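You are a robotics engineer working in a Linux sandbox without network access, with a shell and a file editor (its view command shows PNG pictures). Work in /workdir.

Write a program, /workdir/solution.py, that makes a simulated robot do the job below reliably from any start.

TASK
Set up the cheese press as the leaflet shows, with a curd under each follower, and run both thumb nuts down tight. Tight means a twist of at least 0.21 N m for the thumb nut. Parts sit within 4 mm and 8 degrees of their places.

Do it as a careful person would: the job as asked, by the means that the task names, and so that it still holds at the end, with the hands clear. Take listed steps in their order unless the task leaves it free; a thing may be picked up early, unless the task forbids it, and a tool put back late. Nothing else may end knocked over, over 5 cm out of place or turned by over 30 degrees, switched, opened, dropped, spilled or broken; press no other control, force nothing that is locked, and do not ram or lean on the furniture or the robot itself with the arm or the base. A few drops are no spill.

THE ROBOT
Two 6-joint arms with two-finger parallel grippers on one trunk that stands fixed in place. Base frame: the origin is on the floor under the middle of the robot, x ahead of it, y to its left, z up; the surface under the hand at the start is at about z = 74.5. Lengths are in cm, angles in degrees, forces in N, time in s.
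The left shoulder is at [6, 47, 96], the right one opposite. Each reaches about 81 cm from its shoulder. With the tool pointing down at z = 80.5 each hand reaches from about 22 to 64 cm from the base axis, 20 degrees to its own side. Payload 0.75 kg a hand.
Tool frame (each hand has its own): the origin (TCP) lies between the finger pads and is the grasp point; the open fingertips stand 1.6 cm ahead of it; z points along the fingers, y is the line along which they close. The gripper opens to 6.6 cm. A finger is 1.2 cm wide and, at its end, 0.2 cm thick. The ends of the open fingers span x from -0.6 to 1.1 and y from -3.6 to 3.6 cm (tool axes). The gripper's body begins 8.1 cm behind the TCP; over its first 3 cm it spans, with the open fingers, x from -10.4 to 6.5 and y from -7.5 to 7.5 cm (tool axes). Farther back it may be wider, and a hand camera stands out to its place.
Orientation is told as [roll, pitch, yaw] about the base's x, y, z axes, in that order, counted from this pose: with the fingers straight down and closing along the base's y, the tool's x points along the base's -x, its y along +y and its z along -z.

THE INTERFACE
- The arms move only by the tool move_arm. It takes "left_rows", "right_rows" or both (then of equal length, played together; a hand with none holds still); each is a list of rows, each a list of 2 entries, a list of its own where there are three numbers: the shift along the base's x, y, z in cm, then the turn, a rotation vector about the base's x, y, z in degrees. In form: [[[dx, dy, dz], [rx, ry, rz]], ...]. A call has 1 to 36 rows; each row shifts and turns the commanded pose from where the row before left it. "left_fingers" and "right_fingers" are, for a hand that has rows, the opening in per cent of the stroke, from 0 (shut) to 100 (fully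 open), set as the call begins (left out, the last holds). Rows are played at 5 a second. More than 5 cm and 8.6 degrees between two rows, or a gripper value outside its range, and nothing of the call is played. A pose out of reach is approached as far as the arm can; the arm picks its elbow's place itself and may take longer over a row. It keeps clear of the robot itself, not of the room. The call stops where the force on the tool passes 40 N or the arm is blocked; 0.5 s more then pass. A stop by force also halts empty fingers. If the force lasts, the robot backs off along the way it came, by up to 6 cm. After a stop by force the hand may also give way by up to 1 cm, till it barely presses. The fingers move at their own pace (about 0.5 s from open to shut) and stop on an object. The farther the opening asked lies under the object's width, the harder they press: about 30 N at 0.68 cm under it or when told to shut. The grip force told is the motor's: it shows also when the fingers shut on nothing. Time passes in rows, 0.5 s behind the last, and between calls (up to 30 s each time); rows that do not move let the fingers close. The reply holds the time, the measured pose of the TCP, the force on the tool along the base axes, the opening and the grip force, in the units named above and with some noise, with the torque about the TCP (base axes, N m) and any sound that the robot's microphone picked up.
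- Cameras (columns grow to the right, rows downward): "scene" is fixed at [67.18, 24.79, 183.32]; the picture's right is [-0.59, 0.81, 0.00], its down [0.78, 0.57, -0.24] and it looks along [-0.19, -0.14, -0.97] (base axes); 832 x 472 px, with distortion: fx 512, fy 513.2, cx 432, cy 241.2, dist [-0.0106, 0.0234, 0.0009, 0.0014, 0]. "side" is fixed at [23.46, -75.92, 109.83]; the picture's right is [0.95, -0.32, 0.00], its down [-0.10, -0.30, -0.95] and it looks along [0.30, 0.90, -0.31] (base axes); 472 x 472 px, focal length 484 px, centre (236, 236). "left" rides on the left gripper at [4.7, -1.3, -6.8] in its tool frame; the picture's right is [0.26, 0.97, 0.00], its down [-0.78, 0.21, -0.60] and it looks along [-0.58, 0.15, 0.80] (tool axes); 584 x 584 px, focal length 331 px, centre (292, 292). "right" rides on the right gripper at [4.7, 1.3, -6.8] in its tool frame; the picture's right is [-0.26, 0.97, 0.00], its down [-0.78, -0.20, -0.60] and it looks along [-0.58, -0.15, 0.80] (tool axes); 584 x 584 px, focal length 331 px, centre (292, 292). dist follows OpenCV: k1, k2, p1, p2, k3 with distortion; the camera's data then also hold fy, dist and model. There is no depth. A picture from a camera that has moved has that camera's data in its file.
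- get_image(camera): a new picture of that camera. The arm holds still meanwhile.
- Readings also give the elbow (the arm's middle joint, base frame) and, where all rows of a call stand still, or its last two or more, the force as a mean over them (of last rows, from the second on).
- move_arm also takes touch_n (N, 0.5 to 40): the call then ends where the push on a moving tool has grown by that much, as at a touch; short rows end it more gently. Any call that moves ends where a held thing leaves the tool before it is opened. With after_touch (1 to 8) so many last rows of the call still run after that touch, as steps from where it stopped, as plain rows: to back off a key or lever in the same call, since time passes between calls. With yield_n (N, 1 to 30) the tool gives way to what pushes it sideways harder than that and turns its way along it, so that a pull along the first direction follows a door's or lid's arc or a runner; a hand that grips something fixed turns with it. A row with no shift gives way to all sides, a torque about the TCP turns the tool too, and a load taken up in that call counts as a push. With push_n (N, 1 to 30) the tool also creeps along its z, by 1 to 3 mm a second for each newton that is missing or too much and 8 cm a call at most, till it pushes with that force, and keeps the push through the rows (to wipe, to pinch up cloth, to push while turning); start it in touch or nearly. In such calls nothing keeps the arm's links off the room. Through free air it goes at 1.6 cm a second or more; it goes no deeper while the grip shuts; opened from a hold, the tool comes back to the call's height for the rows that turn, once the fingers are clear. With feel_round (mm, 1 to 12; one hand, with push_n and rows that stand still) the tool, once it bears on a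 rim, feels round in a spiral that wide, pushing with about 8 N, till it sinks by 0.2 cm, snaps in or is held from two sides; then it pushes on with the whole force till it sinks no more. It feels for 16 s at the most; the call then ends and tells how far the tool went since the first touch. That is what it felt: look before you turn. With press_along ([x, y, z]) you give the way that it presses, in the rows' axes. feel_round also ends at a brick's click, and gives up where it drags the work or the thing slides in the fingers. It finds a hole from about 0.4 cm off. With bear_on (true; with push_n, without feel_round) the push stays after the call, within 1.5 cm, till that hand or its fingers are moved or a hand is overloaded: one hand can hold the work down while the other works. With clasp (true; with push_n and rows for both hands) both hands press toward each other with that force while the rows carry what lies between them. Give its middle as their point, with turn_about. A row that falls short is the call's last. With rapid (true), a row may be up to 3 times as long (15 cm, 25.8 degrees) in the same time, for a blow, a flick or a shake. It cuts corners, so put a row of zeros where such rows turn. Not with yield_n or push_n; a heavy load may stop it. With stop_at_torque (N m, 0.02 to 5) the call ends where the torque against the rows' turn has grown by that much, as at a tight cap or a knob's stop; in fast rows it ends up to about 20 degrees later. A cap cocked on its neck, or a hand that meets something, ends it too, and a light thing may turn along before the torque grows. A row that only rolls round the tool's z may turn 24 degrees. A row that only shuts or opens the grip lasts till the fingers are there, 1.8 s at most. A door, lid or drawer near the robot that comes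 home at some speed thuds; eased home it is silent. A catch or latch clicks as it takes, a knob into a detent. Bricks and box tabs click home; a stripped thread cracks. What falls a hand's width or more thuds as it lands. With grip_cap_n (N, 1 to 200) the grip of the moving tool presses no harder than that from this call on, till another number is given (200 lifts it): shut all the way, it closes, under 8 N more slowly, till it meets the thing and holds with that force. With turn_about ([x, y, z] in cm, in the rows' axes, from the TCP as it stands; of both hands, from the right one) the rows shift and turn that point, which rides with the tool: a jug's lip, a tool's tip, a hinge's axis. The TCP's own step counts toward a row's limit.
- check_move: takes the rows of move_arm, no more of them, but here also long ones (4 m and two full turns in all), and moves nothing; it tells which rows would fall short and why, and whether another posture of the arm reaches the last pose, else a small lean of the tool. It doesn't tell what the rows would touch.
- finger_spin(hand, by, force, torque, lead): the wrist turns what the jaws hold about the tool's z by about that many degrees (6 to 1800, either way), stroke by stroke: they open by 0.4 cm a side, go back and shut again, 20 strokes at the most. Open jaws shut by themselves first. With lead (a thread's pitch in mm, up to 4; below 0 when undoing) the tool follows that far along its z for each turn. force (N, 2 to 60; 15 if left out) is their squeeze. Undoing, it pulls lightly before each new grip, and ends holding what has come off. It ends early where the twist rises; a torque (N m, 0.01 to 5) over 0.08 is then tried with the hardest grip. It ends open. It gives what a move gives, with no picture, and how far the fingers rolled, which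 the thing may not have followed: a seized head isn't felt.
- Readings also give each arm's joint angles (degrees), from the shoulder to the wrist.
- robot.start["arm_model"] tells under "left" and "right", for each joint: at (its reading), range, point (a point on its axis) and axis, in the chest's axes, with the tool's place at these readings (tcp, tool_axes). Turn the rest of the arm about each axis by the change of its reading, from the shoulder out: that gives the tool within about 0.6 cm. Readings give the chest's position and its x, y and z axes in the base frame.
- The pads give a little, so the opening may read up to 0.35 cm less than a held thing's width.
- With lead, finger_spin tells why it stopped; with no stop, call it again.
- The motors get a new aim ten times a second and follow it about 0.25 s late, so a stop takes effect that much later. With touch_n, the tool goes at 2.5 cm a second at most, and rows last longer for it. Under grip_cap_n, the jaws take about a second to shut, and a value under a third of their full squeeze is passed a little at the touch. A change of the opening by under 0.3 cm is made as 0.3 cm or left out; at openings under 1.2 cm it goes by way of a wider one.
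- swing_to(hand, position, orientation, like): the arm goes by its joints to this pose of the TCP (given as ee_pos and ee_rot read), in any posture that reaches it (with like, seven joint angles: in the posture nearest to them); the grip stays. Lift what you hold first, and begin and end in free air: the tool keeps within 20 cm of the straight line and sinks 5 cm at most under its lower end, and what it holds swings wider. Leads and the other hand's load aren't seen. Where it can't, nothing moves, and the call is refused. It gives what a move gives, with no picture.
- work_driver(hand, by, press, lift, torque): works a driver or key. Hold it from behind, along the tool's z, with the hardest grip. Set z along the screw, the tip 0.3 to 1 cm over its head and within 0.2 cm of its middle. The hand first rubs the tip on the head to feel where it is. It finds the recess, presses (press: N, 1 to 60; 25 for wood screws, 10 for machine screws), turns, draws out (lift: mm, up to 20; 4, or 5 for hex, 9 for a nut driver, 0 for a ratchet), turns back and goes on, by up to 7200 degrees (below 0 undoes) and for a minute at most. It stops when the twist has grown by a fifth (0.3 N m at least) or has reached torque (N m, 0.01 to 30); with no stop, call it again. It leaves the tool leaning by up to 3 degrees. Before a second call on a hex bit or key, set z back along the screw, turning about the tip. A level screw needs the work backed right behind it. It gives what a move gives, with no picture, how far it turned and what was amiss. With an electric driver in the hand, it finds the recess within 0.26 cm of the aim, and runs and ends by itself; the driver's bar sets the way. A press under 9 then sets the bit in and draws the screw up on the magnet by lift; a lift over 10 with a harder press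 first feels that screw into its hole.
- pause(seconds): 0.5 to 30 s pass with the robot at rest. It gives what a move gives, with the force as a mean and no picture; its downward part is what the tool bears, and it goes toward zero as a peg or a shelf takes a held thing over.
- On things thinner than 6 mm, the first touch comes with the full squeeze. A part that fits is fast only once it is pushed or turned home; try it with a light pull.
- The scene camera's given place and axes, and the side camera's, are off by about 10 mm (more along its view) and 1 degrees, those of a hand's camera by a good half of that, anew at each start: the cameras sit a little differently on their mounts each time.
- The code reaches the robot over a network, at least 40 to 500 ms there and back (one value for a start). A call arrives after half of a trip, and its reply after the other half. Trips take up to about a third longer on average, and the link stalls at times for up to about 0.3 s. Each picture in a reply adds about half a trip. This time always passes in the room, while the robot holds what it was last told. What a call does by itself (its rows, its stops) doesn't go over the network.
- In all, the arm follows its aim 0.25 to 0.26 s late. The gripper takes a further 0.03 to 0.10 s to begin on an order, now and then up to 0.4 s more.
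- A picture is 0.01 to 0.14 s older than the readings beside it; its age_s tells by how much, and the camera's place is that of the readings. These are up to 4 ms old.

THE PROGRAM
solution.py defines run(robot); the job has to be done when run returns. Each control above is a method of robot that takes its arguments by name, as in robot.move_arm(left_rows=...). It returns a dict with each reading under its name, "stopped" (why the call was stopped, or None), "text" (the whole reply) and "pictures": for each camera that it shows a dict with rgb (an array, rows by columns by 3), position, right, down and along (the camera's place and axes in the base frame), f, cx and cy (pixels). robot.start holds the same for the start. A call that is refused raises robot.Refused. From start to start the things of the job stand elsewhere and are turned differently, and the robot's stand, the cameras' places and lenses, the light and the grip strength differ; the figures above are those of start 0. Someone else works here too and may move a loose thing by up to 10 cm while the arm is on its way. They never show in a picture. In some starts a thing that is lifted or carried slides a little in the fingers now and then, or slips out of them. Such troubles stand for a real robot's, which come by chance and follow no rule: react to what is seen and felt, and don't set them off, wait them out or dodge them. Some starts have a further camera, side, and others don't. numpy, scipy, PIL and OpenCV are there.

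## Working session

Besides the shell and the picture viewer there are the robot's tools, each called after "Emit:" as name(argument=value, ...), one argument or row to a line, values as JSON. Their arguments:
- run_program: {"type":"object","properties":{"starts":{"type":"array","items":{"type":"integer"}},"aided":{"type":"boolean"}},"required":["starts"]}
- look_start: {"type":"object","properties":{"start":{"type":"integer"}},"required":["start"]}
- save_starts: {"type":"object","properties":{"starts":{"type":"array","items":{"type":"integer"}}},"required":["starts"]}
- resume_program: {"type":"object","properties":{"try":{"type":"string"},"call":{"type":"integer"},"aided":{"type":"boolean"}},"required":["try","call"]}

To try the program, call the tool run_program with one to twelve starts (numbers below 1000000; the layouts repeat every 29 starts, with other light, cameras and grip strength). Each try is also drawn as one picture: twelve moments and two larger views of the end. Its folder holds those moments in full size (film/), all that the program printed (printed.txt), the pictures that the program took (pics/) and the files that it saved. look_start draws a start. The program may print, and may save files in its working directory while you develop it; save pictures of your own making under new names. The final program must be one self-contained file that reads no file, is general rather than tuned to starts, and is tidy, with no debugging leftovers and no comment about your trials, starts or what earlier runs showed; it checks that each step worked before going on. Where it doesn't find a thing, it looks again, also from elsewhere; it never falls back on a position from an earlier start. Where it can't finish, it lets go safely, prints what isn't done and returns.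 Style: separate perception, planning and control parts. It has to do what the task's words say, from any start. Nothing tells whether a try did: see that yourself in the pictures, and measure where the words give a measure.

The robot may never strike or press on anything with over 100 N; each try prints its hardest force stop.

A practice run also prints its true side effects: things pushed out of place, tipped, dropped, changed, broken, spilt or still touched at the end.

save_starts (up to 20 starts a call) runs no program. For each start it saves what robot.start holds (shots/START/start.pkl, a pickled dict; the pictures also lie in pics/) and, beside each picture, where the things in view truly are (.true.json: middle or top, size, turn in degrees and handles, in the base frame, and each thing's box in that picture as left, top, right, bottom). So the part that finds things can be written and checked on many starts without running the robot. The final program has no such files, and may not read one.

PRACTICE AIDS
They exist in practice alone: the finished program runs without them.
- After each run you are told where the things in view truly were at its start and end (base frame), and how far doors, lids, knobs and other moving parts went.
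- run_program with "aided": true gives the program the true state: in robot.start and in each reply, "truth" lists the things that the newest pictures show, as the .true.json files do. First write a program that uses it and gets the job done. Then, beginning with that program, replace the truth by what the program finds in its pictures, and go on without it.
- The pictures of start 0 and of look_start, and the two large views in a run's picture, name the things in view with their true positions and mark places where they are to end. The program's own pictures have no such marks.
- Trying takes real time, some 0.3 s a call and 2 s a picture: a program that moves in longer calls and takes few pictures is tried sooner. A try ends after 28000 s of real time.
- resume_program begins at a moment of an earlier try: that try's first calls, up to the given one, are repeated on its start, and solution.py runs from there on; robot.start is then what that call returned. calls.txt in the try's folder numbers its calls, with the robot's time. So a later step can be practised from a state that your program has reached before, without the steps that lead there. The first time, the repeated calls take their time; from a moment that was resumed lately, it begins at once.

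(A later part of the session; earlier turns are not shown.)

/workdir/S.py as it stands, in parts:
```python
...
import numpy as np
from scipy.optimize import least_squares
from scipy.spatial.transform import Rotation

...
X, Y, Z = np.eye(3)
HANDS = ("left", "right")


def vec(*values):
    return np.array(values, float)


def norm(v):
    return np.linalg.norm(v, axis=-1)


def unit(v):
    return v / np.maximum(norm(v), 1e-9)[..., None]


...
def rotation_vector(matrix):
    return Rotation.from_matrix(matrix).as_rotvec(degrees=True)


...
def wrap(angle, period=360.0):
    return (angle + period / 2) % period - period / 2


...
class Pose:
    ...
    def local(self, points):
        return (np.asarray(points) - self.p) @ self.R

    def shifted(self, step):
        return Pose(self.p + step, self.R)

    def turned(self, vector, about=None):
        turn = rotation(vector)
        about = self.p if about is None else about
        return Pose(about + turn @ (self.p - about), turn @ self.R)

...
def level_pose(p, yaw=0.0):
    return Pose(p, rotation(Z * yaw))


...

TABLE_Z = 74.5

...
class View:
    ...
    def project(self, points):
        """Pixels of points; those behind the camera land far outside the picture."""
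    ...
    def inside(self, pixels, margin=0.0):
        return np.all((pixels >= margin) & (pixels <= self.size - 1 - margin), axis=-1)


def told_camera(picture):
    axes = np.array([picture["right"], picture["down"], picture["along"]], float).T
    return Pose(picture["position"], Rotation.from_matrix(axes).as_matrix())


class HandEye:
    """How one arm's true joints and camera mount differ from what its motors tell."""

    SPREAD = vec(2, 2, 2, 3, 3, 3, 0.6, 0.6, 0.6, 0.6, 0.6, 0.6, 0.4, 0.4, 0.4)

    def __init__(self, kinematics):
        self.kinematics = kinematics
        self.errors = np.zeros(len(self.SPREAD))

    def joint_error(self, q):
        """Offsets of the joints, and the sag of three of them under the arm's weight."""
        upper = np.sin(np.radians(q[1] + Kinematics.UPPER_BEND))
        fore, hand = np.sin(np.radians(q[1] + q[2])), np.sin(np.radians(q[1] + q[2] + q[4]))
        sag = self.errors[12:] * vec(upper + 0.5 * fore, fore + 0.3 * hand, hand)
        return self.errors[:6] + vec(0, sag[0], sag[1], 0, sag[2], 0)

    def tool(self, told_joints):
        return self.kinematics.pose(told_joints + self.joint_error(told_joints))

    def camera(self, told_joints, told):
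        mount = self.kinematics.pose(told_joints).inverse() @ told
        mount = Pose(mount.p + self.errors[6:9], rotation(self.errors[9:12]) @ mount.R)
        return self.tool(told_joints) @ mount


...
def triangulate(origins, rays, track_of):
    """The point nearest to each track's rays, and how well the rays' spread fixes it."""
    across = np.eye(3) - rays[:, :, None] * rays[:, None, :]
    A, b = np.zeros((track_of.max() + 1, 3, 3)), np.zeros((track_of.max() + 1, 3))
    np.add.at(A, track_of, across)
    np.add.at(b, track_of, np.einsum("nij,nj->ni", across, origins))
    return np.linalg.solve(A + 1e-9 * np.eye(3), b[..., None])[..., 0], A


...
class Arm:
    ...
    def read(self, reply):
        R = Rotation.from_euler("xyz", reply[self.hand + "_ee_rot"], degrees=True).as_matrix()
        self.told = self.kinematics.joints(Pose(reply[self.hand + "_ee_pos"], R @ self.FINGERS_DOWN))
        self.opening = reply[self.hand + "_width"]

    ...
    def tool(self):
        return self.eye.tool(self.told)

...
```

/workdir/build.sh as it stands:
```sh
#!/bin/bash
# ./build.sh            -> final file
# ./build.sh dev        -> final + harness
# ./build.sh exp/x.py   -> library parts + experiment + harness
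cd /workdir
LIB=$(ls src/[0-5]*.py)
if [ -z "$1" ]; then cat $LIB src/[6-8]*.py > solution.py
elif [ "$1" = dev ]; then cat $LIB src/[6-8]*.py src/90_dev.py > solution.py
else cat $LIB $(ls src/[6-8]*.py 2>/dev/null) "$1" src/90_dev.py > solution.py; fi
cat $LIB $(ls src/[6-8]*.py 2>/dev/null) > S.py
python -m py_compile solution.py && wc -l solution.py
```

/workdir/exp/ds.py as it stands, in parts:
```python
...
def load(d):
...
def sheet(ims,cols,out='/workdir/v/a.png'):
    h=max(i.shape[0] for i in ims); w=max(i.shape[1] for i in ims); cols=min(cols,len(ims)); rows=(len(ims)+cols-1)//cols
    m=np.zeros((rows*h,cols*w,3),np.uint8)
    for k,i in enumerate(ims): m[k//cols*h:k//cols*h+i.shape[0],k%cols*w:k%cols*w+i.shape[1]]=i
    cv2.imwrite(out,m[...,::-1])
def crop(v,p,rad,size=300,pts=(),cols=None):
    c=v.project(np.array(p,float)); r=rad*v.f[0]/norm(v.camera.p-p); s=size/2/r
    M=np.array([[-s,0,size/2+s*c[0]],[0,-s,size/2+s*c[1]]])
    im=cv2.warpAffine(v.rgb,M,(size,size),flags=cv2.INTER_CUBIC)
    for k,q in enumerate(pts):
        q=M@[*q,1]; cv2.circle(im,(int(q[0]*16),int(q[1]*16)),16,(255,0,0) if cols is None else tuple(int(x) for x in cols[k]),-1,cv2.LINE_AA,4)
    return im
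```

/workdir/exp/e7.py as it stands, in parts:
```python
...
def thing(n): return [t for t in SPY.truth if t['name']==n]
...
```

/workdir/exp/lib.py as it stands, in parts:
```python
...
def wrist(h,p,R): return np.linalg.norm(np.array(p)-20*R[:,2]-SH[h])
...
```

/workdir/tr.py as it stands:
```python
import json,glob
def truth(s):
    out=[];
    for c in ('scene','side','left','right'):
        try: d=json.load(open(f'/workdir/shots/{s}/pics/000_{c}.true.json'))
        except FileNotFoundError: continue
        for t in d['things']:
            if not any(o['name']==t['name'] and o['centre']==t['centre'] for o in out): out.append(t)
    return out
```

View /workdir/v/a.png

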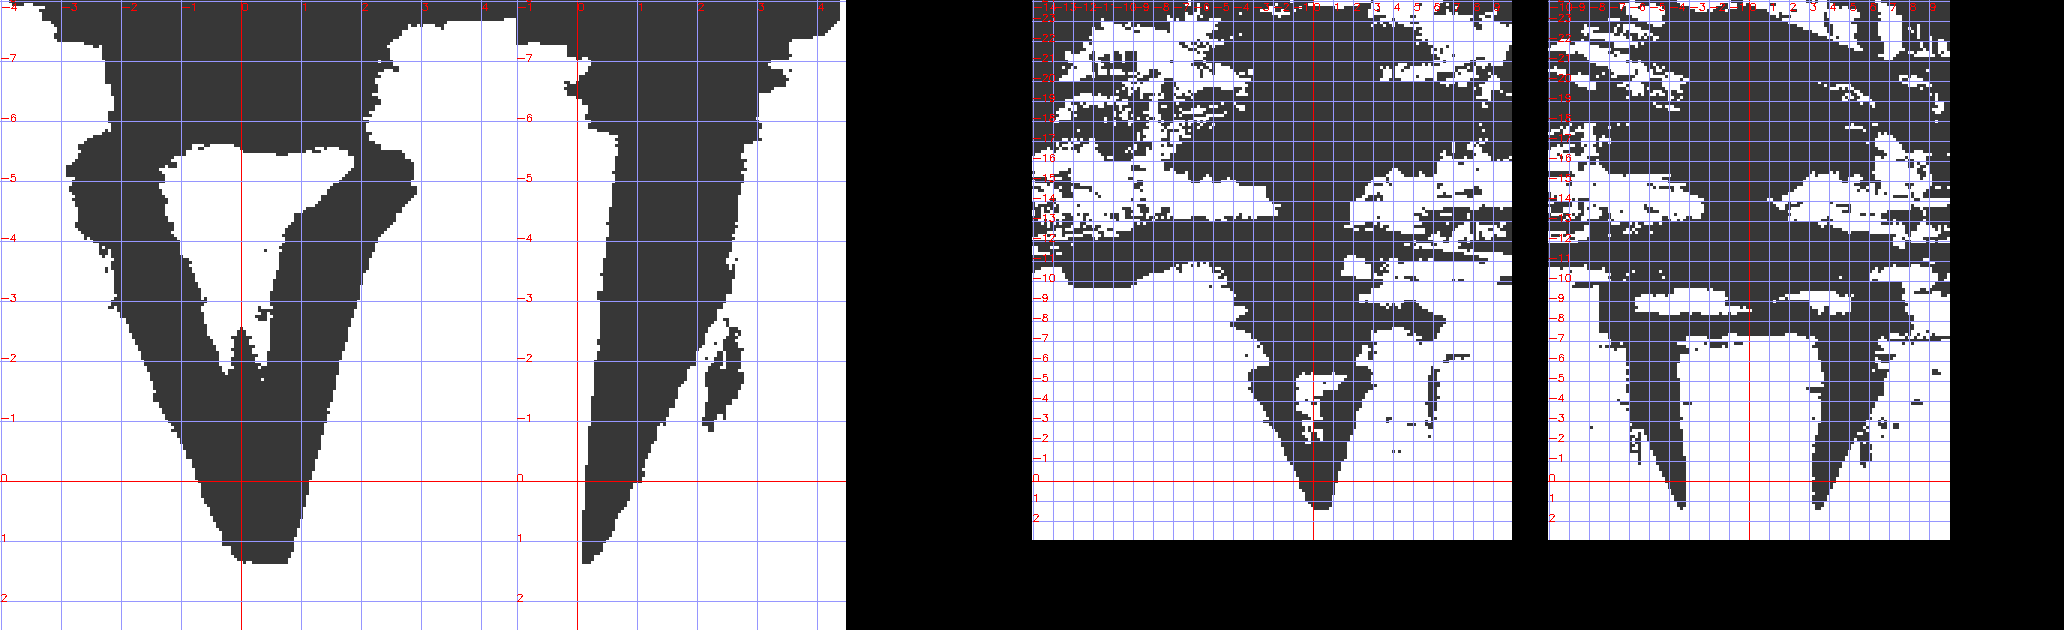

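```bash
cd /workdir; export OMP_NUM_THREADS=1; ls -l --time-style=full-iso runs/011_start*/dev.txt runs/011_start*/solution.py | awk '{print $7,$9}' | cut -c1-8,19- | sort | tr '\n' ' '
sed -i 's/^TABLE_Z = 74.5$//' src/00_geometry.py; python - <<'EOF'
s=open('/workdir/src/00_geometry.py').read().rstrip()+'\n'
s=s.replace('from scipy.optimize import least_squares\n','from scipy.spatial import ConvexHull\n')
s=s.replace('HANDS = ("left", "right")\n','HANDS = ("left", "right")\nTABLE_Z = 74.5\n')
open('/workdir/src/00_geometry.py','w').write(s)
s=open('/workdir/src/20_calibration.py').read()
s=s.replace("SPREAD = vec(2, 2, 2, 3, 3, 3, 0.6, 0.6, 0.6, 0.6, 0.6, 0.6, 0.4, 0.4, 0.4)","SPREAD = vec(2, 1, 1, 5, 3, 3, 0.6, 0.6, 0.8, 0.6, 0.6, 0.6, 0.1, 0.1, 0.1)")
open('/workdir/src/20_calibration.py','w').write(s)
EOF
cat > src/10_shapes.py <<'EOF'


class Solid:
    """A solid with one outline (r, z) all round its core, which is a point or a rectangle.

    The outline runs outward along the underside, up the flank and inward over the top.
    """

    GRID, MARGIN = 0.04, 2.0

    def __init__(self, outline, core=(0, 0), at=(0, 0), lobes=0, lobe_depth=0.0):
        self.outline, self.core, self.at = np.array(outline, float), np.array(core, float), vec(*at, 0)
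        self.lobes, self.lobe_depth = lobes, lobe_depth
        sides = np.diff(self.outline, axis=0)
        self.normals = unit(sides[:, ::-1] * [1, -1])
        self.low = vec(0, self.outline[:, 1].min() - self.MARGIN)
        self.high = self.outline.max(0) + self.MARGIN
        self.field = self.distance_field()

    def distance_field(self):
        r, z = (np.arange(a, b + 2 * self.GRID, self.GRID) for a, b in zip(self.low, self.high))
        grid = np.stack(np.meshgrid(r, z, indexing="ij"), -1)
        nearest, inside = np.full(grid.shape[:2], np.inf), np.zeros(grid.shape[:2], bool)
        for a, b in zip(self.outline, np.roll(self.outline, -1, 0)):
            if a[0] + b[0] > 0 and norm(b - a) > 0:
                share = np.clip((grid - a) @ (b - a) / norm(b - a) ** 2, 0, 1)
                nearest = np.minimum(nearest, norm(grid - a - share[..., None] * (b - a)))
            if a[1] != b[1]:
                spans = (a[1] > grid[..., 1]) != (b[1] > grid[..., 1])
                inside ^= spans & (grid[..., 0] < a[0] + (grid[..., 1] - a[1]) * (b[0] - a[0]) / (b[1] - a[1]))
        return np.where(inside, -nearest, nearest).astype(np.float32)

    def distance(self, points):
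        """The distance of points from the surface, negative inside."""
        x, y = (np.maximum(np.abs(points[..., i] - self.at[i]) - self.core[i], 0) for i in (0, 1))
        r, z = np.sqrt(x * x + y * y), points[..., 2]
        near_r, near_z = np.minimum(r, self.high[0]), np.clip(z, self.low[1], self.high[1])
        cell = (near_r / self.GRID + 0.5).astype(int), ((near_z - self.low[1]) / self.GRID + 0.5).astype(int)
        return self.field[cell] + np.maximum(r - near_r, np.abs(z - near_z))

    def rim(self, r, z, spacing):
        """Points round the solid at one place of its outline, with outward and tangent directions."""
        if self.core.any():
            points, outward = [], []
            for out, along in ((X, Y), (-X, Y), (Y, X), (-Y, X)):
                half, across = self.core @ along[:2], self.core @ np.abs(out[:2])
                count = max(3, int(2 * half / spacing))
                steps = ((np.arange(count) + 0.5) * 2 / count - 1) * half
                points.append(steps[:, None] * along + (across + r) * out)
                outward.append(np.tile(out, (count, 1)))
            points, outward = np.vstack(points), np.vstack(outward)
            return points + self.at + z * Z, outward, np.cross(Z, outward)
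        count = max(10, int(2 * np.pi * r / spacing)) if not self.lobes else 6 * self.lobes
        angle = (np.arange(count) + 0.5) * 2 * np.pi / count
        outward = np.c_[np.cos(angle), np.sin(angle), 0 * angle]
        radius = r * (1 - self.lobe_depth * np.abs(np.sin(self.lobes * angle / 2)) ** 1.4)
        points = radius[:, None] * outward
        return points + self.at + z * Z, outward, unit(np.roll(points, -1, 0) - np.roll(points, 1, 0))

    def creases(self, spacing):
        """For each corner of the outline: points, tangents, both faces' normals and the bend."""
        for (r, z), a, b in zip(self.outline[1:-1], self.normals, self.normals[1:]):
            points, outward, tangents = self.rim(r, z, spacing)
            bend = np.degrees(np.arctan2(a[0] * b[1] - a[1] * b[0], a @ b))
            yield points, tangents, a[0] * outward + a[1] * Z, b[0] * outward + b[1] * Z, np.full(len(points), bend)

    def flanks(self, spacing):
        """Places of the outline that can form a silhouette: rows of centre, r and normal."""
        for a, b, normal in zip(self.outline, self.outline[1:], self.normals):
            if normal[0] > 0.3 and not self.core.any() and not self.lobes:
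                count = int(norm(b - a) / spacing + 0.5)
                for share in (np.arange(count) + 0.5) / max(count, 1):
                    r, z = a + share * (b - a)
                    yield *(self.at + z * Z), r, *normal


class Shape:
    """A part: solids in a frame whose origin is the middle of its underside."""

    def __init__(self, solids, spacing, marks=()):
        self.solids = solids
        creases = [crease for solid in [*solids, *marks] for crease in solid.creases(spacing)]
        self.points, self.tangents, self.before, self.after, self.bend = map(np.concatenate, zip(*creases))
        self.flanks = np.array([row for solid in solids for row in solid.flanks(min(spacing, 0.5))]).reshape(-1, 6)
        self.height = max(solid.outline[:, 1].max() for solid in solids)
        self.middle = Z * self.height / 2
        self.radius = norm(self.points - self.middle).max()
        self.skin = np.vstack([solid.rim(r, z, 0.7)[0] for solid in solids for a, b in zip(solid.outline, solid.outline[1:])
                               for r, z in np.linspace(a, b, int(norm(b - a) / 0.7) + 1, endpoint=False)])

    def distance(self, points):
        return np.min([solid.distance(points) for solid in self.solids], axis=0)

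    def edges(self, eye):
        """Points and tangents of the edges that face an eye; some may lie behind other faces."""
        a, b = (np.einsum("ni,ni->n", normal, unit(eye - self.points)) > 0.02 for normal in (self.before, self.after))
        shown = np.where(self.bend > 30, a | b, np.where(self.bend < -30, a & b, (a != b) & (self.bend > 0)))
        points, tangents = [self.points[shown]], [self.tangents[shown]]
        centre, (r, out, up) = self.flanks[:, :3], self.flanks[:, 3:].T
        to_eye = eye - centre
        cosine = (r - up * to_eye[:, 2] / out) / np.maximum(norm(to_eye[:, :2]), 1e-6)
        for side in (-1, 1):
            angle = np.arctan2(to_eye[:, 1], to_eye[:, 0]) + side * np.arccos(np.clip(cosine, -1, 1))
            outward = np.c_[np.cos(angle), np.sin(angle), 0 * angle]
            points.append((centre + r[:, None] * outward)[np.abs(cosine) < 0.95])
            tangents.append((out[:, None] * Z - up[:, None] * outward)[np.abs(cosine) < 0.95])
        return np.vstack(points), np.vstack(tangents)


def block(length, width, z0, z1, at=(0, 0), corner=0.1):
    return Solid([(0, z0), (corner, z0), (corner, z1), (0, z1)], (length / 2 - corner, width / 2 - corner), at)


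def disc(radius, z0, z1, at=(0, 0)):
    return Solid([(0, z0), (radius, z0), (radius, z1), (0, z1)], at=at)


def tube(inner, outer, height, **lobes):
    return Solid([(outer, height / 2), (outer, height), (inner, height), (inner, 0), (outer, 0), (outer, height / 2)], **lobes)


DECK, ROD_X, ROD_TOP, RING_X = 2.0, 10.0, 17.6, 3.6
COLLAR_LOW, COLLAR_TOP = 10.4, 11.2
PEGS = [(sx * x, sy * y) for x, y in ((8.3, 2.6), (4.5, 5.0)) for sx in (-1, 1) for sy in (-1, 1)]
ENDS = (-1, 1)

BASE = Shape([block(23.5, 13, 0, DECK)]
             + [Solid([(0, DECK), (0.4, DECK), (0.4, COLLAR_LOW), (1.0, COLLAR_LOW), (1.0, COLLAR_TOP), (0.4, COLLAR_TOP),
                       (0.4, ROD_TOP - 0.1), (0.3, ROD_TOP), (0, ROD_TOP)], at=(end * ROD_X, 0)) for end in ENDS]
             + [Solid([(0, DECK), (0.35, DECK), (0.35, DECK + 0.5), (0.12, DECK + 0.9), (0, DECK + 0.9)], at=at) for at in PEGS], 0.7)
PAN = Shape([Solid([(0, 0), (0.6, 0), (0.6, 1.6), (0.4, 1.6), (0.4, 0.2), (0, 0.2)], (7.2, 3.9))]
            + [Solid([(3.5, 0.2), (3.5, 0.8), (3.2, 0.8), (3.2, 0.2)], at=(end * RING_X, 0)) for end in ENDS], 0.7)
MOLD = Shape([Solid([(0, 0), (3.1, 0), (3.1, 6), (2.8, 6), (2.8, 0.3), (0, 0.3)])], 0.45)
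CURD = Shape([Solid([(0, 0), (2.2, 0), (2.55, 0.9), (2.65, 2), (2.55, 3.1), (2.2, 4), (0, 4)])], 0.35)
FOLLOWER = Shape([Solid([(0, 0), (2.75, 0), (2.75, 0.9), (2.65, 1.0), (1.3, 1.0), (1.3, 4.35), (1.15, 4.5), (0, 4.5)])], 0.35)
BAR = Shape([block(23.5, 3.4, 0, 1.6)], 0.6,
            marks=[Solid([(0.7, 1.6), (0.5, 1.6), (0.5, 0), (0.7, 0)], at=(end * ROD_X, 0)) for end in ENDS])
SPRING = Shape([tube(0.45, 1.0, 3.0)], 0.17)
NUT = Shape([tube(0.45, 1.6, 1.6, lobes=8, lobe_depth=0.1)], 0.2)
BOARD = Shape([block(28, 27, 0, 1.0)], 1.2)


class Hand:
    """The gripper in the tool frame: two wedge fingers, the rail with its cameras, the wrist."""

    TIP, PAD_X = 1.6, 0.3
    SECTIONS = [(1.6, -0.2, 0.9, 0.0, 0.2), (-2.7, -2.05, 2.05, 0.35, 2.5), (-5.3, -3.0, 3.0, 0.55, 3.0), (-7.2, -2.4, 2.4, 0.7, 3.4)]
    FINGER = np.array([(x, y, z) for z, x0, x1, y0, y1 in SECTIONS for x in (x0, x1) for y in (y0, y1)])
    FINGER_FACES = ConvexHull(FINGER).equations
    BOXES = [((-3.5, -7.5, -11), (3.5, 7.5, -7.2)), ((3.5, -3, -9.5), (6.5, 3, -6.3)),
             ((-12.5, -3, -15), (-3.5, 3, -9.3)), ((-4, -4, -22), (4, 4, -11))]

    @classmethod
    def hides(cls, eye, points, opening, margin=0.12):
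        """Which points, given in the tool frame, lie behind a finger for this eye."""
        hidden = np.zeros(len(points), bool)
        for side in ENDS:
            mirror, root = vec(1, side, 1), Y * opening / 2
            start, rays = eye * mirror - root, (points - eye) * mirror
            speed = rays @ cls.FINGER_FACES[:, :3].T
            time = (margin - cls.FINGER_FACES @ [*start, 1]) / np.where(np.abs(speed) < 1e-9, 1e-9, speed)
            enter, leave = np.where(speed < 0, time, 0).max(1), np.where(speed >= 0, time, 1).min(1)
            hidden |= np.maximum(enter, 0) < np.minimum(leave, 1)
        return hidden
EOF
cat > src/25_fit.py <<'EOF'


class Thing:
    """A shape at a pose."""

    def __init__(self, shape, pose):
        self.shape, self.pose = shape, pose

    @property
    def middle(self):
        return self.pose(self.shape.middle)

    def distance(self, points):
        return self.shape.distance(self.pose.local(points))

    def hides(self, eye, points):
        """Which points lie behind this thing for the eye."""
        rays = unit(eye - points)
        passing = np.einsum("ni,ni->n", self.middle - points, rays)
        near = np.flatnonzero(norm(points + np.maximum(passing, 0)[:, None] * rays - self.middle) < self.shape.radius)
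        hidden = np.zeros(len(points), bool)
        if len(near):
            first = np.maximum(passing[near] - self.shape.radius, 0.12)
            last = np.minimum(passing[near] + self.shape.radius, norm(eye - points[near]))
            steps = first[:, None] + np.maximum(last - first, 0)[:, None] * np.linspace(0, 1, 28) ** 1.5
            hidden[near] = self.distance(points[near, None] + steps[..., None] * rays[near, None]).min(1) < -0.025
        return hidden


def visible_edges(view, thing, others):
    """The thing's edge points and tangents, in its own frame, that the view shows."""
    points, tangents = thing.shape.edges(thing.pose.local(view.camera.p))
    world = thing.pose(points)
    keep = np.flatnonzero(view.inside(view.project(world), 4))
    keep = keep[~view.behind_fingers(world[keep])]
    for blocker in [thing, *others]:
        keep = keep[~blocker.hides(view.camera.p, world[keep])]
    return points[keep], tangents[keep]


def find_edges(view, pixels, tangents, reach):
    """For each pixel, how far along its normal the likeliest edge lies, and how clear it is (0 to 1)."""
    normals = tangents[:, ::-1] * [1, -1]
    offsets = np.arange(-int(2 * reach) - 2, int(2 * reach) + 3)
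    line = pixels[:, None] + offsets[:, None] * normals[:, None]
    places = np.concatenate([line + along * tangents[:, None] for along in (-1.3, 0, 1.3)]).astype(np.float32)
    colours = cv2.remap(view.rgb, places, None, cv2.INTER_LINEAR, borderMode=cv2.BORDER_REPLICATE)
    colours = colours.reshape(3, len(pixels), -1, 3).mean(0, dtype=np.float32)
    slope = norm(colours[:, 2:] - colours[:, :-2])
    before, here, after = slope[:, :-2], slope[:, 1:-1], slope[:, 2:]
    places = offsets[2:-2] + 0.5 * (after - before) / np.maximum(2 * here - before - after, 1e-3)
    clear = np.where((here >= before) & (here >= after), here ** 2 / (here ** 2 + 35.0 ** 2), 0)
    best = np.argmax(clear * np.exp(-0.5 * (np.clip(places, -50, 50) / reach) ** 2), axis=1)
    rows = np.arange(len(pixels))
    return np.where(clear[rows, best] > 0, places[rows, best], 0), clear[rows, best], normals


def fit(shape, pose, views, others=(), doubt=0.8, level=False):
    """Moves the shape until its edges lie on those of the pictures.

    doubt is how far off it may be at first. Returns the pose and the share of its edges
    that the pictures bear out.
    """
    start, support = pose, 0.0
    reaches = np.geomspace(doubt, 0.03, 4 + int(2.2 * np.log2(doubt / 0.03)))
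    for step, reach in enumerate(reaches):
        if step % 4 == 0:
            seen = [(view, *visible_edges(view, Thing(shape, pose), others)) for view in views]
            seen = [entry for entry in seen if len(entry[1]) > 3]
        if not seen:
            return pose, 0.0
        middle, slopes, misses, weights, agree = pose(shape.middle), [], [], [], []
        for view, points, tangents in seen:
            world = pose(points)
            pixels, *nudged = view.project(world + 0.01 * np.r_[[0 * X], np.eye(3)][:, None])
            gradient = (np.stack(nudged, -1) - pixels[..., None]) / 0.01
            width = np.clip(reach * view.f[0] / norm(middle - view.camera.p), 1.0, 14)
            miss, clear, normals = find_edges(view, pixels, unit(np.einsum("nij,nj->ni", gradient, tangents @ pose.R.T)), width)
            push = np.einsum("ni,nij->nj", normals, gradient)
            slopes.append(np.c_[push, np.radians(np.cross(world - middle, push))] / width)
            misses.append(miss / width)
            weights.append(clear)
            agree.append(clear * np.exp(-0.5 * (miss / 1.2) ** 2))
        slopes, misses, weights = np.vstack(slopes), np.concatenate(misses), np.concatenate(weights)
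        gone = np.r_[middle - start(shape.middle), rotation_vector(pose.R @ start.R.T)]
        stiffness = 2 / np.r_[[doubt + 0.2] * 3, [np.degrees((doubt + 0.2) / shape.radius)] * 3] ** 2
        stiffness[3:5] *= 1e6 if level else 1
        change = np.zeros(6)
        for _ in range(3):
            trust = weights / (1 + ((misses - slopes @ change) / 0.7) ** 2) ** 2
            change = np.linalg.solve((slopes.T * trust) @ slopes + np.diag(stiffness), slopes.T @ (trust * misses) - stiffness * gone)
        pose = pose.turned(change[3:], middle).shifted(change[:3])
        support = np.concatenate(agree).sum() / (len(misses) + 10)
    return pose, support
EOF
python - <<'EOF'
s=open('/workdir/src/20_calibration.py').read()
s=s.replace('''self.size - 1 - margin), axis=-1)
''','''self.size - 1 - margin), axis=-1)

    def behind_fingers(self, points):
        if self.tool is None:
            return np.zeros(len(points), bool)
        return Hand.hides(self.tool.local(self.camera.p), self.tool.local(points), self.opening)
''')
open('/workdir/src/20_calibration.py','w').write(s)
EOF
./build.sh exp/e7.py
cat >> exp/ds.py <<'EOF'
SH={'whey pan':PAN,'cheese mold':MOLD,'press spring':SPRING,'cheese curd':CURD,'follower':FOLLOWER,'thumb nut':NUT,'press bar':BAR,'cheese press base':BASE,'first cheese press parts board':BOARD,'second cheese press parts board':BOARD}
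def tpose(t): return level_pose(vec(*t['centre'])-Z*t['size'][2]/2,t['yaw'])
def overlay(v,th,rad=None,size=310,others=(),at=None):
    p,_=visible_edges(v,th,others); return crop(v,th.middle if at is None else at,rad or th.shape.radius*1.15,size,v.project(th.pose(p)))
EOF
cat > exp/a9.py <<'EOF'
from ds import *
import S
ims=[]; D={s:load(f'runs/012_start{s}') for s in (0,16)}
def measure(shape,items,reach=2.0):
    "per outline corner: (dr,dz) that the edges ask for"
    for si,so in enumerate(shape.solids):
        for (r,z) in so.outline[1:-1]:
            P,O,Tn=so.rim(r,z,.15); A=[];b=[];w=[]
            for th,vs in items:
                for v in vs:
                    W=th.pose(P); k=v.inside(v.project(W),4)&~v.behind_fingers(W)&~th.hides(v.camera.p,W)
                    if k.sum()<3: continue
                    W=W[k]; px=v.project(W); m,c,n=find_edges(v,px,unit(v.project(W+.01*Tn[k]@th.pose.R.T)-px),reach)
                    A.append(np.c_[((v.project(W+.01*O[k]@th.pose.R.T)-px)*n).sum(1),((v.project(W+.01*th.pose.axis)-px)*n).sum(1)]/.01); b.append(m); w.append(c)
            if not A: continue
            A,b,w=np.vstack(A),np.concatenate(b),np.concatenate(w); x=np.zeros(2)
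            for sc in(3,2,1,.7,.7,.7): t=w/(1+((b-A@x)/sc)**2)**2; x=np.linalg.solve((A.T*t)@A+np.eye(2),A.T@(t*b))
            print(f'   solid {si} ({r:.2f},{z:.2f}) -> ({r+x[0]:.3f},{z+x[1]:.3f}) n {len(b)} clear {w.mean():.2f} inl {t.mean():.2f}')
for n in sys.argv[1:]:
    n=[k for k in SH if n in k][0]; items=[]
    for s,V in D.items():
        vs=[v for v in V if v.tag==n]
        if not vs: continue
        t=min([t for t in truth(s) if t['name']==n],key=lambda t:norm(vs[0].tool.p-t['centre']))
        t0=time.time(); p,sc=fit(SH[n],tpose(t),vs,doubt=.6); p,sc=fit(SH[n],p,vs,doubt=.6 if t['tilt'] else .2); th=Thing(SH[n],p)
        print(n,s,len(vs),'err',th.middle-t['centre'],'tilt',round(p.tilt,1),t['tilt'],'yaw',round(p.yaw,1),t['yaw'],'sup',round(sc,2),'t',round(time.time()-t0,2)); items.append((th,vs))
    ims+=[overlay(v,th,size=400) for v in vs[1:4:2]]
    measure(SH[n],items,4)
sheet(ims,4)
EOF
python exp/a9.py pan mold spring curd follower nut bar
```

```text
00:39:07 runs/011_start16/solution.py 00:39:08 runs/011_start13/solution.py 00:39:09 runs/011_start14/solution.py 00:39:09 runs/011_start23/solution.py 00:39:26 runs/011_start2/solution.py 00:39:28 runs/011_start1/solution.py 00:39:28 runs/011_start27/solution.py 00:39:29 runs/011_start0/solution.py 00:39:47 runs/011_start10/solution.py 00:39:48 runs/011_start9/solution.py 00:39:50 runs/011_start12/solution.py 00:39:51 runs/011_start4/solution.py 00:39:53 runs/011_start14/dev.txt 00:39:58 runs/011_start16/dev.txt 00:39:58 runs/011_start23/dev.txt 00:40:00 runs/011_start13/dev.txt 00:40:15 runs/011_start2/dev.txt 00:40:17 runs/011_start27/dev.txt 00:40:18 runs/011_start1/dev.txt 00:40:21 runs/011_start0/dev.txt 00:40:32 runs/011_start12/dev.txt 00:40:32 runs/011_start4/dev.txt 00:40:34 runs/011_start10/dev.txt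 00:40:34 runs/011_start9/dev.txt 768 solution.py
whey pan 0 6 err [-0.53  0.15  0.06] tilt 4.3 0 yaw 102.4 103.0 sup 0.38 t 0.12
whey pan 16 6 err [-0.21 -0.07 -0.45] tilt 1.9 0 yaw -90.0 -90.0 sup 0.58 t 0.11
   solid 0 (0.60,0.00) -> (0.617,0.085) n 754 clear 0.75 inl 0.11
   solid 0 (0.60,1.60) -> (0.575,1.582) n 2983 clear 0.85 inl 0.22
   solid 0 (0.40,1.60) -> (0.400,1.603) n 3030 clear 0.90 inl 0.28
   solid 0 (0.40,0.20) -> (0.406,0.212) n 2359 clear 0.89 inl 0.20
   solid 1 (3.50,0.80) -> (3.495,0.758) n 1659 clear 0.91 inl 0.22
   solid 1 (3.20,0.80) -> (3.200,0.780) n 1539 clear 0.88 inl 0.21
   solid 2 (3.50,0.80) -> (3.512,0.800) n 1651 clear 0.86 inl 0.19
   solid 2 (3.20,0.80) -> (3.211,0.763) n 1536 clear 0.80 inl 0.16
cheese mold 0 6 err [-1.12  0.13  0.04] tilt 0.2 0 yaw -107.1 -107.0 sup 0.71 t 0.07
cheese mold 16 6 err [-0.09 -0.06 -0.33] tilt 0.7 0 yaw 82.2 81.0 sup 0.66 t 0.07
   solid 0 (3.10,0.00) -> (3.107,0.308) n 601 clear 0.89 inl 0.56
   solid 0 (3.10,6.00) -> (3.102,6.023) n 1548 clear 0.89 inl 0.52
   solid 0 (2.80,6.00) -> (2.792,5.953) n 1404 clear 0.88 inl 0.53
   solid 0 (2.80,0.30) -> (2.802,0.480) n 677 clear 0.46 inl 0.26
press spring 0 1 err [ 0.61 -0.18  0.1 ] tilt 11.5 0 yaw 85.9 86.0 sup 0.14 t 0.01
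press spring 16 6 err [-0.2  -0.01 -0.03] tilt 0.1 0 yaw -84.1 -81.0 sup 0.59 t 0.06
   solid 0 (1.00,3.00) -> (0.984,3.000) n 287 clear 0.78 inl 0.40
   solid 0 (0.45,3.00) -> (0.436,3.012) n 126 clear 0.87 inl 0.46
   solid 0 (1.00,0.00) -> (0.957,-0.075) n 148 clear 0.70 inl 0.35
cheese curd 0 6 err [-0.88  0.22  0.33] tilt 5.8 0 yaw -84.9 -85.0 sup 0.35 t 0.05
cheese curd 16 6 err [-0.51 -0.    0.15] tilt 4.7 0 yaw -90.9 -91.0 sup 0.36 t 0.06
   solid 0 (2.20,0.00) -> (2.345,0.219) n 90 clear 0.36 inl 0.08
   solid 0 (2.55,0.90) -> (2.561,0.793) n 380 clear 0.49 inl 0.14
   solid 0 (2.65,2.00) -> (2.658,1.918) n 601 clear 0.56 inl 0.15
   solid 0 (2.55,3.10) -> (2.598,3.166) n 832 clear 0.58 inl 0.10
   solid 0 (2.20,4.00) -> (2.238,3.968) n 1104 clear 0.70 inl 0.19
follower 0 6 err [-0.89  0.2  -0.02] tilt 15.8 15 yaw 172.9 173.0 sup 0.53 t 0.1
follower 16 6 err [-0.45  0.07 -0.  ] tilt 12.0 12 yaw -29.9 -29.0 sup 0.63 t 0.1
   solid 0 (2.75,0.00) -> (2.720,0.154) n 492 clear 0.79 inl 0.23
   solid 0 (2.75,0.90) -> (2.734,0.841) n 1199 clear 0.84 inl 0.37
   solid 0 (2.65,1.00) -> (2.677,0.977) n 1144 clear 0.82 inl 0.29
   solid 0 (1.30,1.00) -> (1.309,1.019) n 329 clear 0.77 inl 0.34
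   solid 0 (1.30,4.35) -> (1.300,4.343) n 648 clear 0.79 inl 0.31
   solid 0 (1.15,4.50) -> (1.160,4.524) n 576 clear 0.77 inl 0.28
thumb nut 0 6 err [-0.27  0.04 -0.3 ] tilt 23.9 0 yaw 152.7 155.0 sup 0.14 t 0.06
thumb nut 16 6 err [-0.53 -0.07 -0.02] tilt 2.4 0 yaw 173.8 152.0 sup 0.68 t 0.06
   solid 0 (1.60,1.60) -> (1.596,1.603) n 576 clear 0.71 inl 0.28
   solid 0 (0.45,1.60) -> (0.460,1.599) n 576 clear 0.59 inl 0.27
   solid 0 (0.45,0.00) -> (0.698,-0.573) n 63 clear 0.43 inl 0.05
   solid 0 (1.60,0.00) -> (1.542,-0.072) n 85 clear 0.65 inl 0.08
press bar 0 6 err [-0.2  -0.29 -0.03] tilt 3.0 0 yaw -85.3 -85.0 sup 0.17 t 0.06
press bar 16 6 err [-0.53  0.16  0.  ] tilt 0.4 0 yaw -100.1 -100.0 sup 0.63 t 0.06
   solid 0 (0.10,0.00) -> (0.109,0.071) n 1606 clear 0.58 inl 0.22
   solid 0 (0.10,1.60) -> (0.095,1.591) n 3377 clear 0.66 inl 0.27
```

View /workdir/v/a.png

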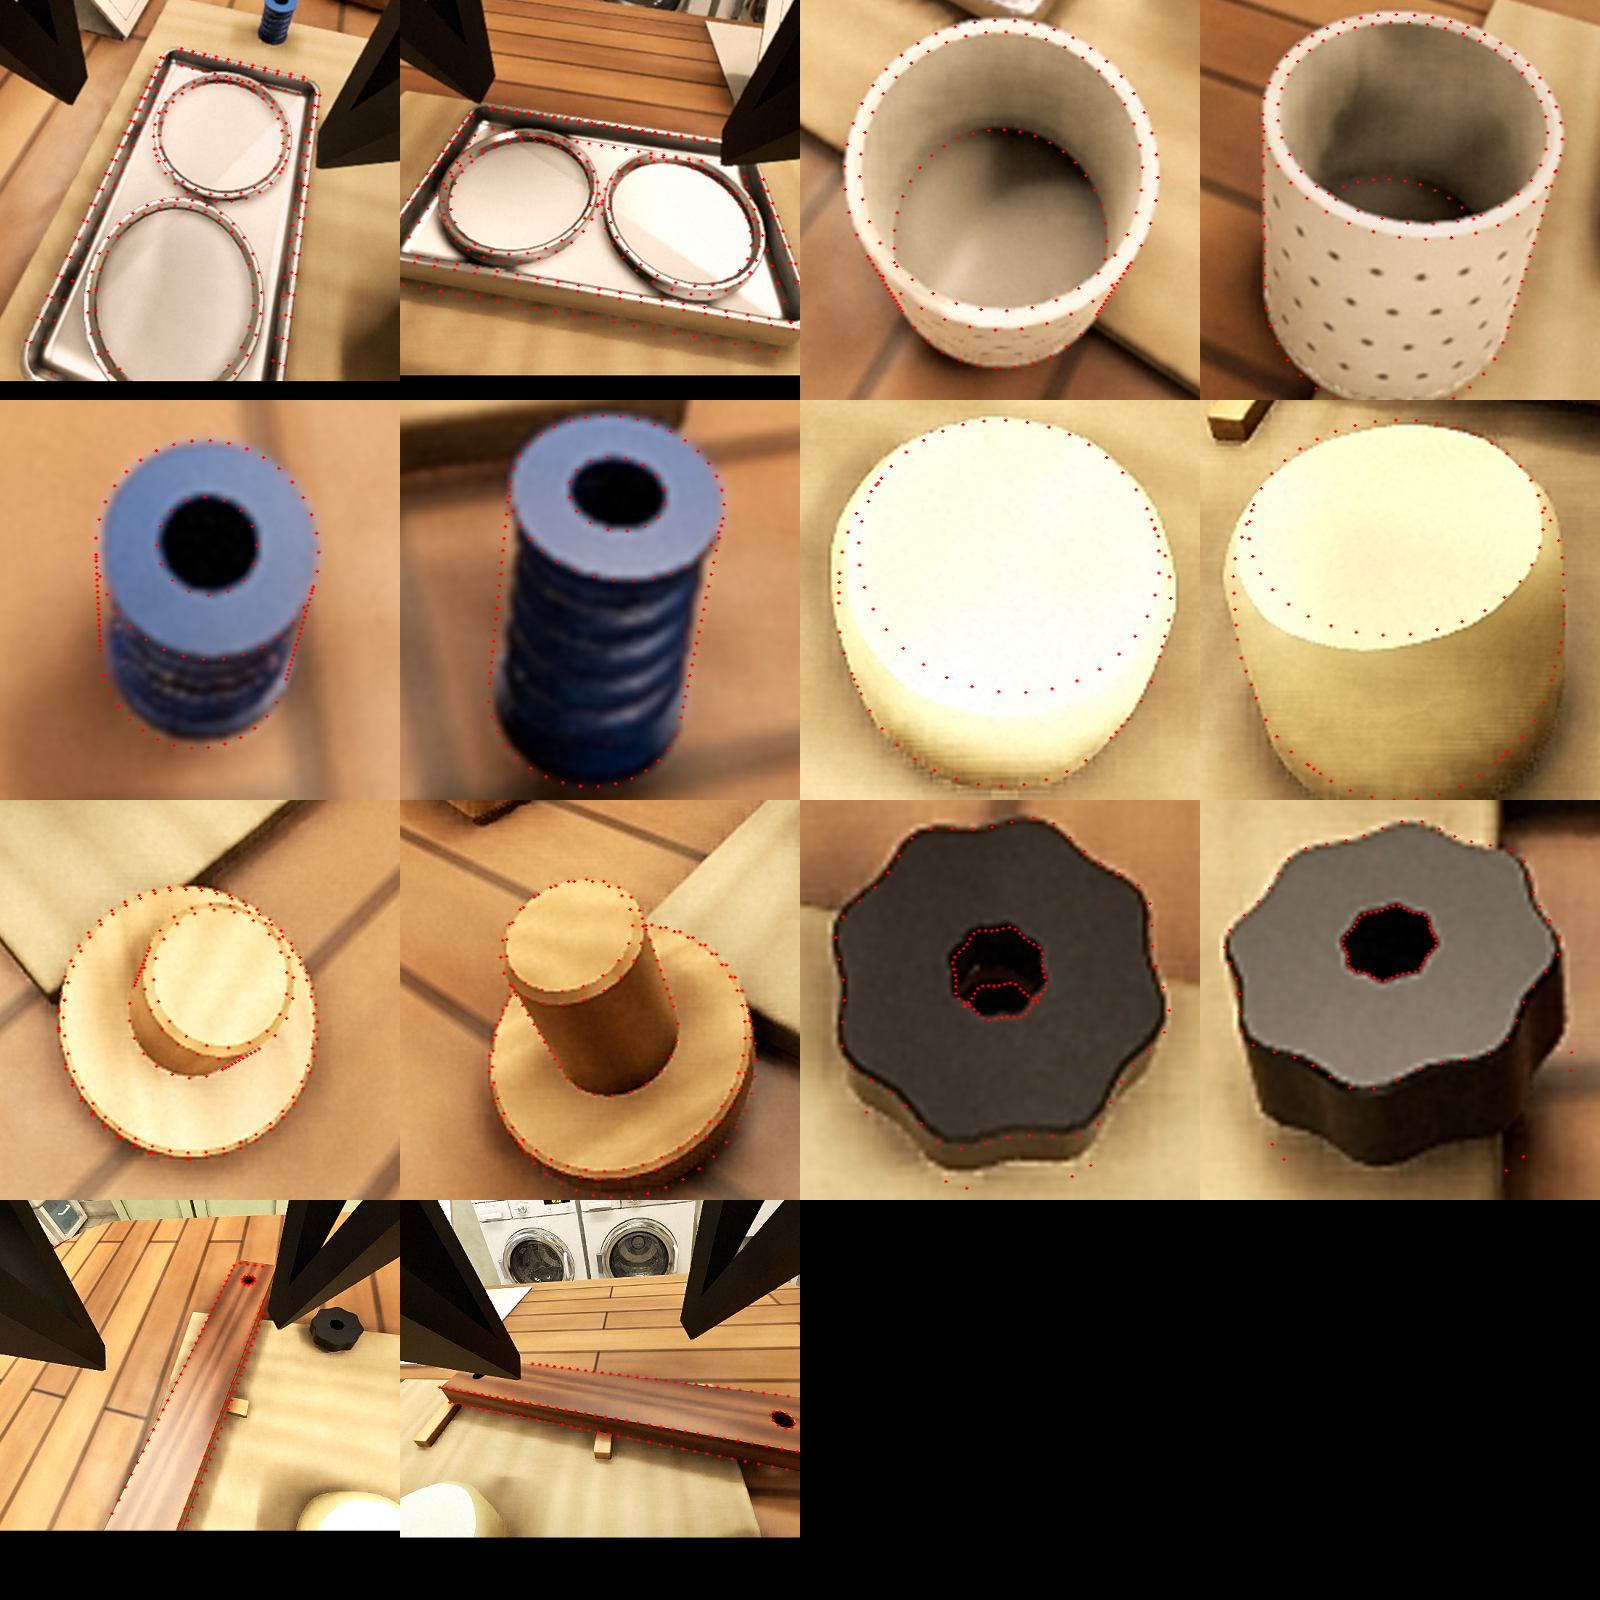

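```bash
cd /workdir; export OMP_NUM_THREADS=1; cat >> exp/ds.py <<'EOF'
def rect(v,pose,z,hx,hy,res=40,grid=True):
    xs,ys=np.arange(-hx,hx,1/res),np.arange(hy,-hy,-1/res); P=np.stack([*np.meshgrid(xs,ys),np.full((len(ys),len(xs)),z)],-1)
    im=cv2.remap(v.rgb,v.project(pose(P)).astype(np.float32),None,cv2.INTER_CUBIC)
    if grid:
        for a in range(-int(hx),int(hx)+1):
            for b in range(-int(hy),int(hy)+1): cv2.circle(im,(int((a+hx)*res),int((hy-b)*res)),2 if a%5==0 and b%5==0 else 1,(0,0,255),-1)
    return im
EOF
cat > exp/a10.py <<'EOF'
from ds import *
ims=[]
for s in (0,1,2,4,9,10,12,13,14,16,23,27):
    V=load(f'runs/011_start{s}'); T=truth(s); t=[t for t in T if 'base' in t['name']][0]
    p,sc=fit(BASE,tpose(t),V,doubt=1.2,level=True); out=f'{s:2d} base {p.p-tpose(t).p} {wrap(p.yaw-t["yaw"]):.1f} sup {sc:.2f}'
    for h in HANDS:
        q,sc=fit(BASE,p,[v for v in V if v.hand==h],doubt=.5); out+=f' | {h[0]} {q.p-p.p} {rotation_vector(q.R@p.R.T)} {sc:.2f}'
    e=[]
    for n in('cheese mold','follower'):
        for t in [t for t in T if t['name']==n and t['tilt']==0][:1]:
            q,sc=fit(SH[n],tpose(t).shifted(p.p-tpose([t for t in T if 'base' in t['name']][0]).p),V,doubt=.6,level=True); out+=f' {n[-4:]} {q.p-tpose(t).p}'
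    print(out)
    if s in(0,13):
        vs=sorted(V,key=lambda v:-len(visible_edges(v,Thing(BASE,p),())[0])/norm(v.camera.p-p.p))
        ims+=[rect(vs[0],p,2.0,13,8,36),overlay(vs[1],Thing(BASE,p),size=576)]
sheet(ims,2)
EOF
python exp/a10.py
```

```text
 0 base [-0.94 -0.01  0.52] -0.2 sup 0.50 | l [ 0.01 -0.01 -0.07] [ 0.21 -0.05  0.15] 0.47 | r [ 0.03  0.22 -0.12] [ 0.42 -0.41 -0.24] 0.58 mold [-1.07  0.11  0.12] ower [-0.94  0.06  0.06]
 1 base [0.02 0.03 0.45] -0.5 sup 0.50 | l [ 0.04 -0.07 -0.01] [ 0.3  -0.12  0.01] 0.47 | r [ 0.    0.04 -0.06] [ 0.05 -0.21 -0.06] 0.54 mold [ 0.03 -0.06  0.16] ower [0.04 0.04 0.14]
 2 base [-0.33 -0.37 -0.02] 0.4 sup 0.47 | l [ 0.08 -0.02 -0.11] [ 0.42 -0.37  0.3 ] 0.43 | r [-0.01  0.06 -0.02] [ 0.4  -0.22 -0.43] 0.51 mold [-0.19 -0.36 -0.36] ower [-0.11 -0.37 -0.3 ]
 4 base [0.55 0.32 0.88] 0.5 sup 0.46 | l [ 0.33 -0.14 -0.14] [ 0.01 -0.21 -0.24] 0.50 | r [ 0.16  0.05 -0.08] [-0.2  -1.09 -0.92] 0.51 mold [0.61 0.29 0.4 ] ower [0.77 0.35 0.42]
 9 base [ 0.19 -0.31  0.23] -0.5 sup 0.47 | l [ 0.03  0.04 -0.05] [ 0.71 -0.01  0.3 ] 0.49 | r [ 0.1   0.19 -0.05] [0.72 0.43 0.43] 0.48 mold [ 0.24 -0.3   0.04] ower [-0.02 -0.17 -0.23]
10 base [ 0.55 -0.11  0.55] -0.5 sup 0.46 | l [ 0.1   0.06 -0.06] [ 0.64 -0.13  0.27] 0.41 | r [ 0.08  0.04 -0.01] [-0.26 -0.09  0.16] 0.57 mold [0.93 0.06 0.04] ower [0.69 0.09 0.16]
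12 base [-0.6  -0.33 -0.06] 0.5 sup 0.43 | l [ 0.05 -0.2  -0.26] [-0.07 -0.29 -0.24] 0.47 | r [-0.15 -0.21  0.31] [ 0.22  0.69 -0.14] 0.47 mold [-0.22 -0.25 -0.56] ower [-0.73 -0.51 -0.15]
13 base [ 0.03 -0.09  0.43] 0.3 sup 0.49 | l [ 0.16 -0.04 -0.19] [ 0.31 -0.44  0.31] 0.49 | r [ 0.05  0.07 -0.08] [ 0.12 -0.45  0.01] 0.53 mold [ 0.24  0.01 -0.1 ] ower [0.24 0.07 0.02]
14 base [-0.34 -0.25  0.35] 0.1 sup 0.46 | l [-0.07 -0.    0.06] [-0.31  0.   -0.02] 0.44 | r [ 0.11  0.33 -0.3 ] [ 0.22 -0.86 -0.62] 0.55 mold [-0.1  -0.35 -0.12] ower [-0.42 -0.06 -0.05]
16 base [-0.28 -0.07  0.21] 0.1 sup 0.52 | l [-0.   -0.01  0.01] [0.19 0.47 0.16] 0.47 | r [ 0.01  0.15 -0.08] [0.06 0.04 0.01] 0.60 mold [-0.07 -0.04 -0.3 ] ower [-0.5  -0.06 -0.07]
23 base [ 0.58 -0.35  0.4 ] -0.2 sup 0.53 | l [-0.02 -0.03 -0.03] [-0.14 -0.05  0.24] 0.48 | r [ 0.02  0.1  -0.06] [-0.13 -0.07 -0.18] 0.60 mold [ 0.99 -0.32 -0.06] ower [ 0.35 -0.2   0.14]
27 base [-0.2   0.01 -0.19] -0.3 sup 0.50 | l [ 0.03 -0.   -0.  ] [0.15 0.26 0.02] 0.50 | r [ 0.06  0.16 -0.13] [ 0.28 -0.4  -0.29] 0.51 mold [ 0.07  0.03 -0.66] ower [-0.09  0.12 -0.48]
```

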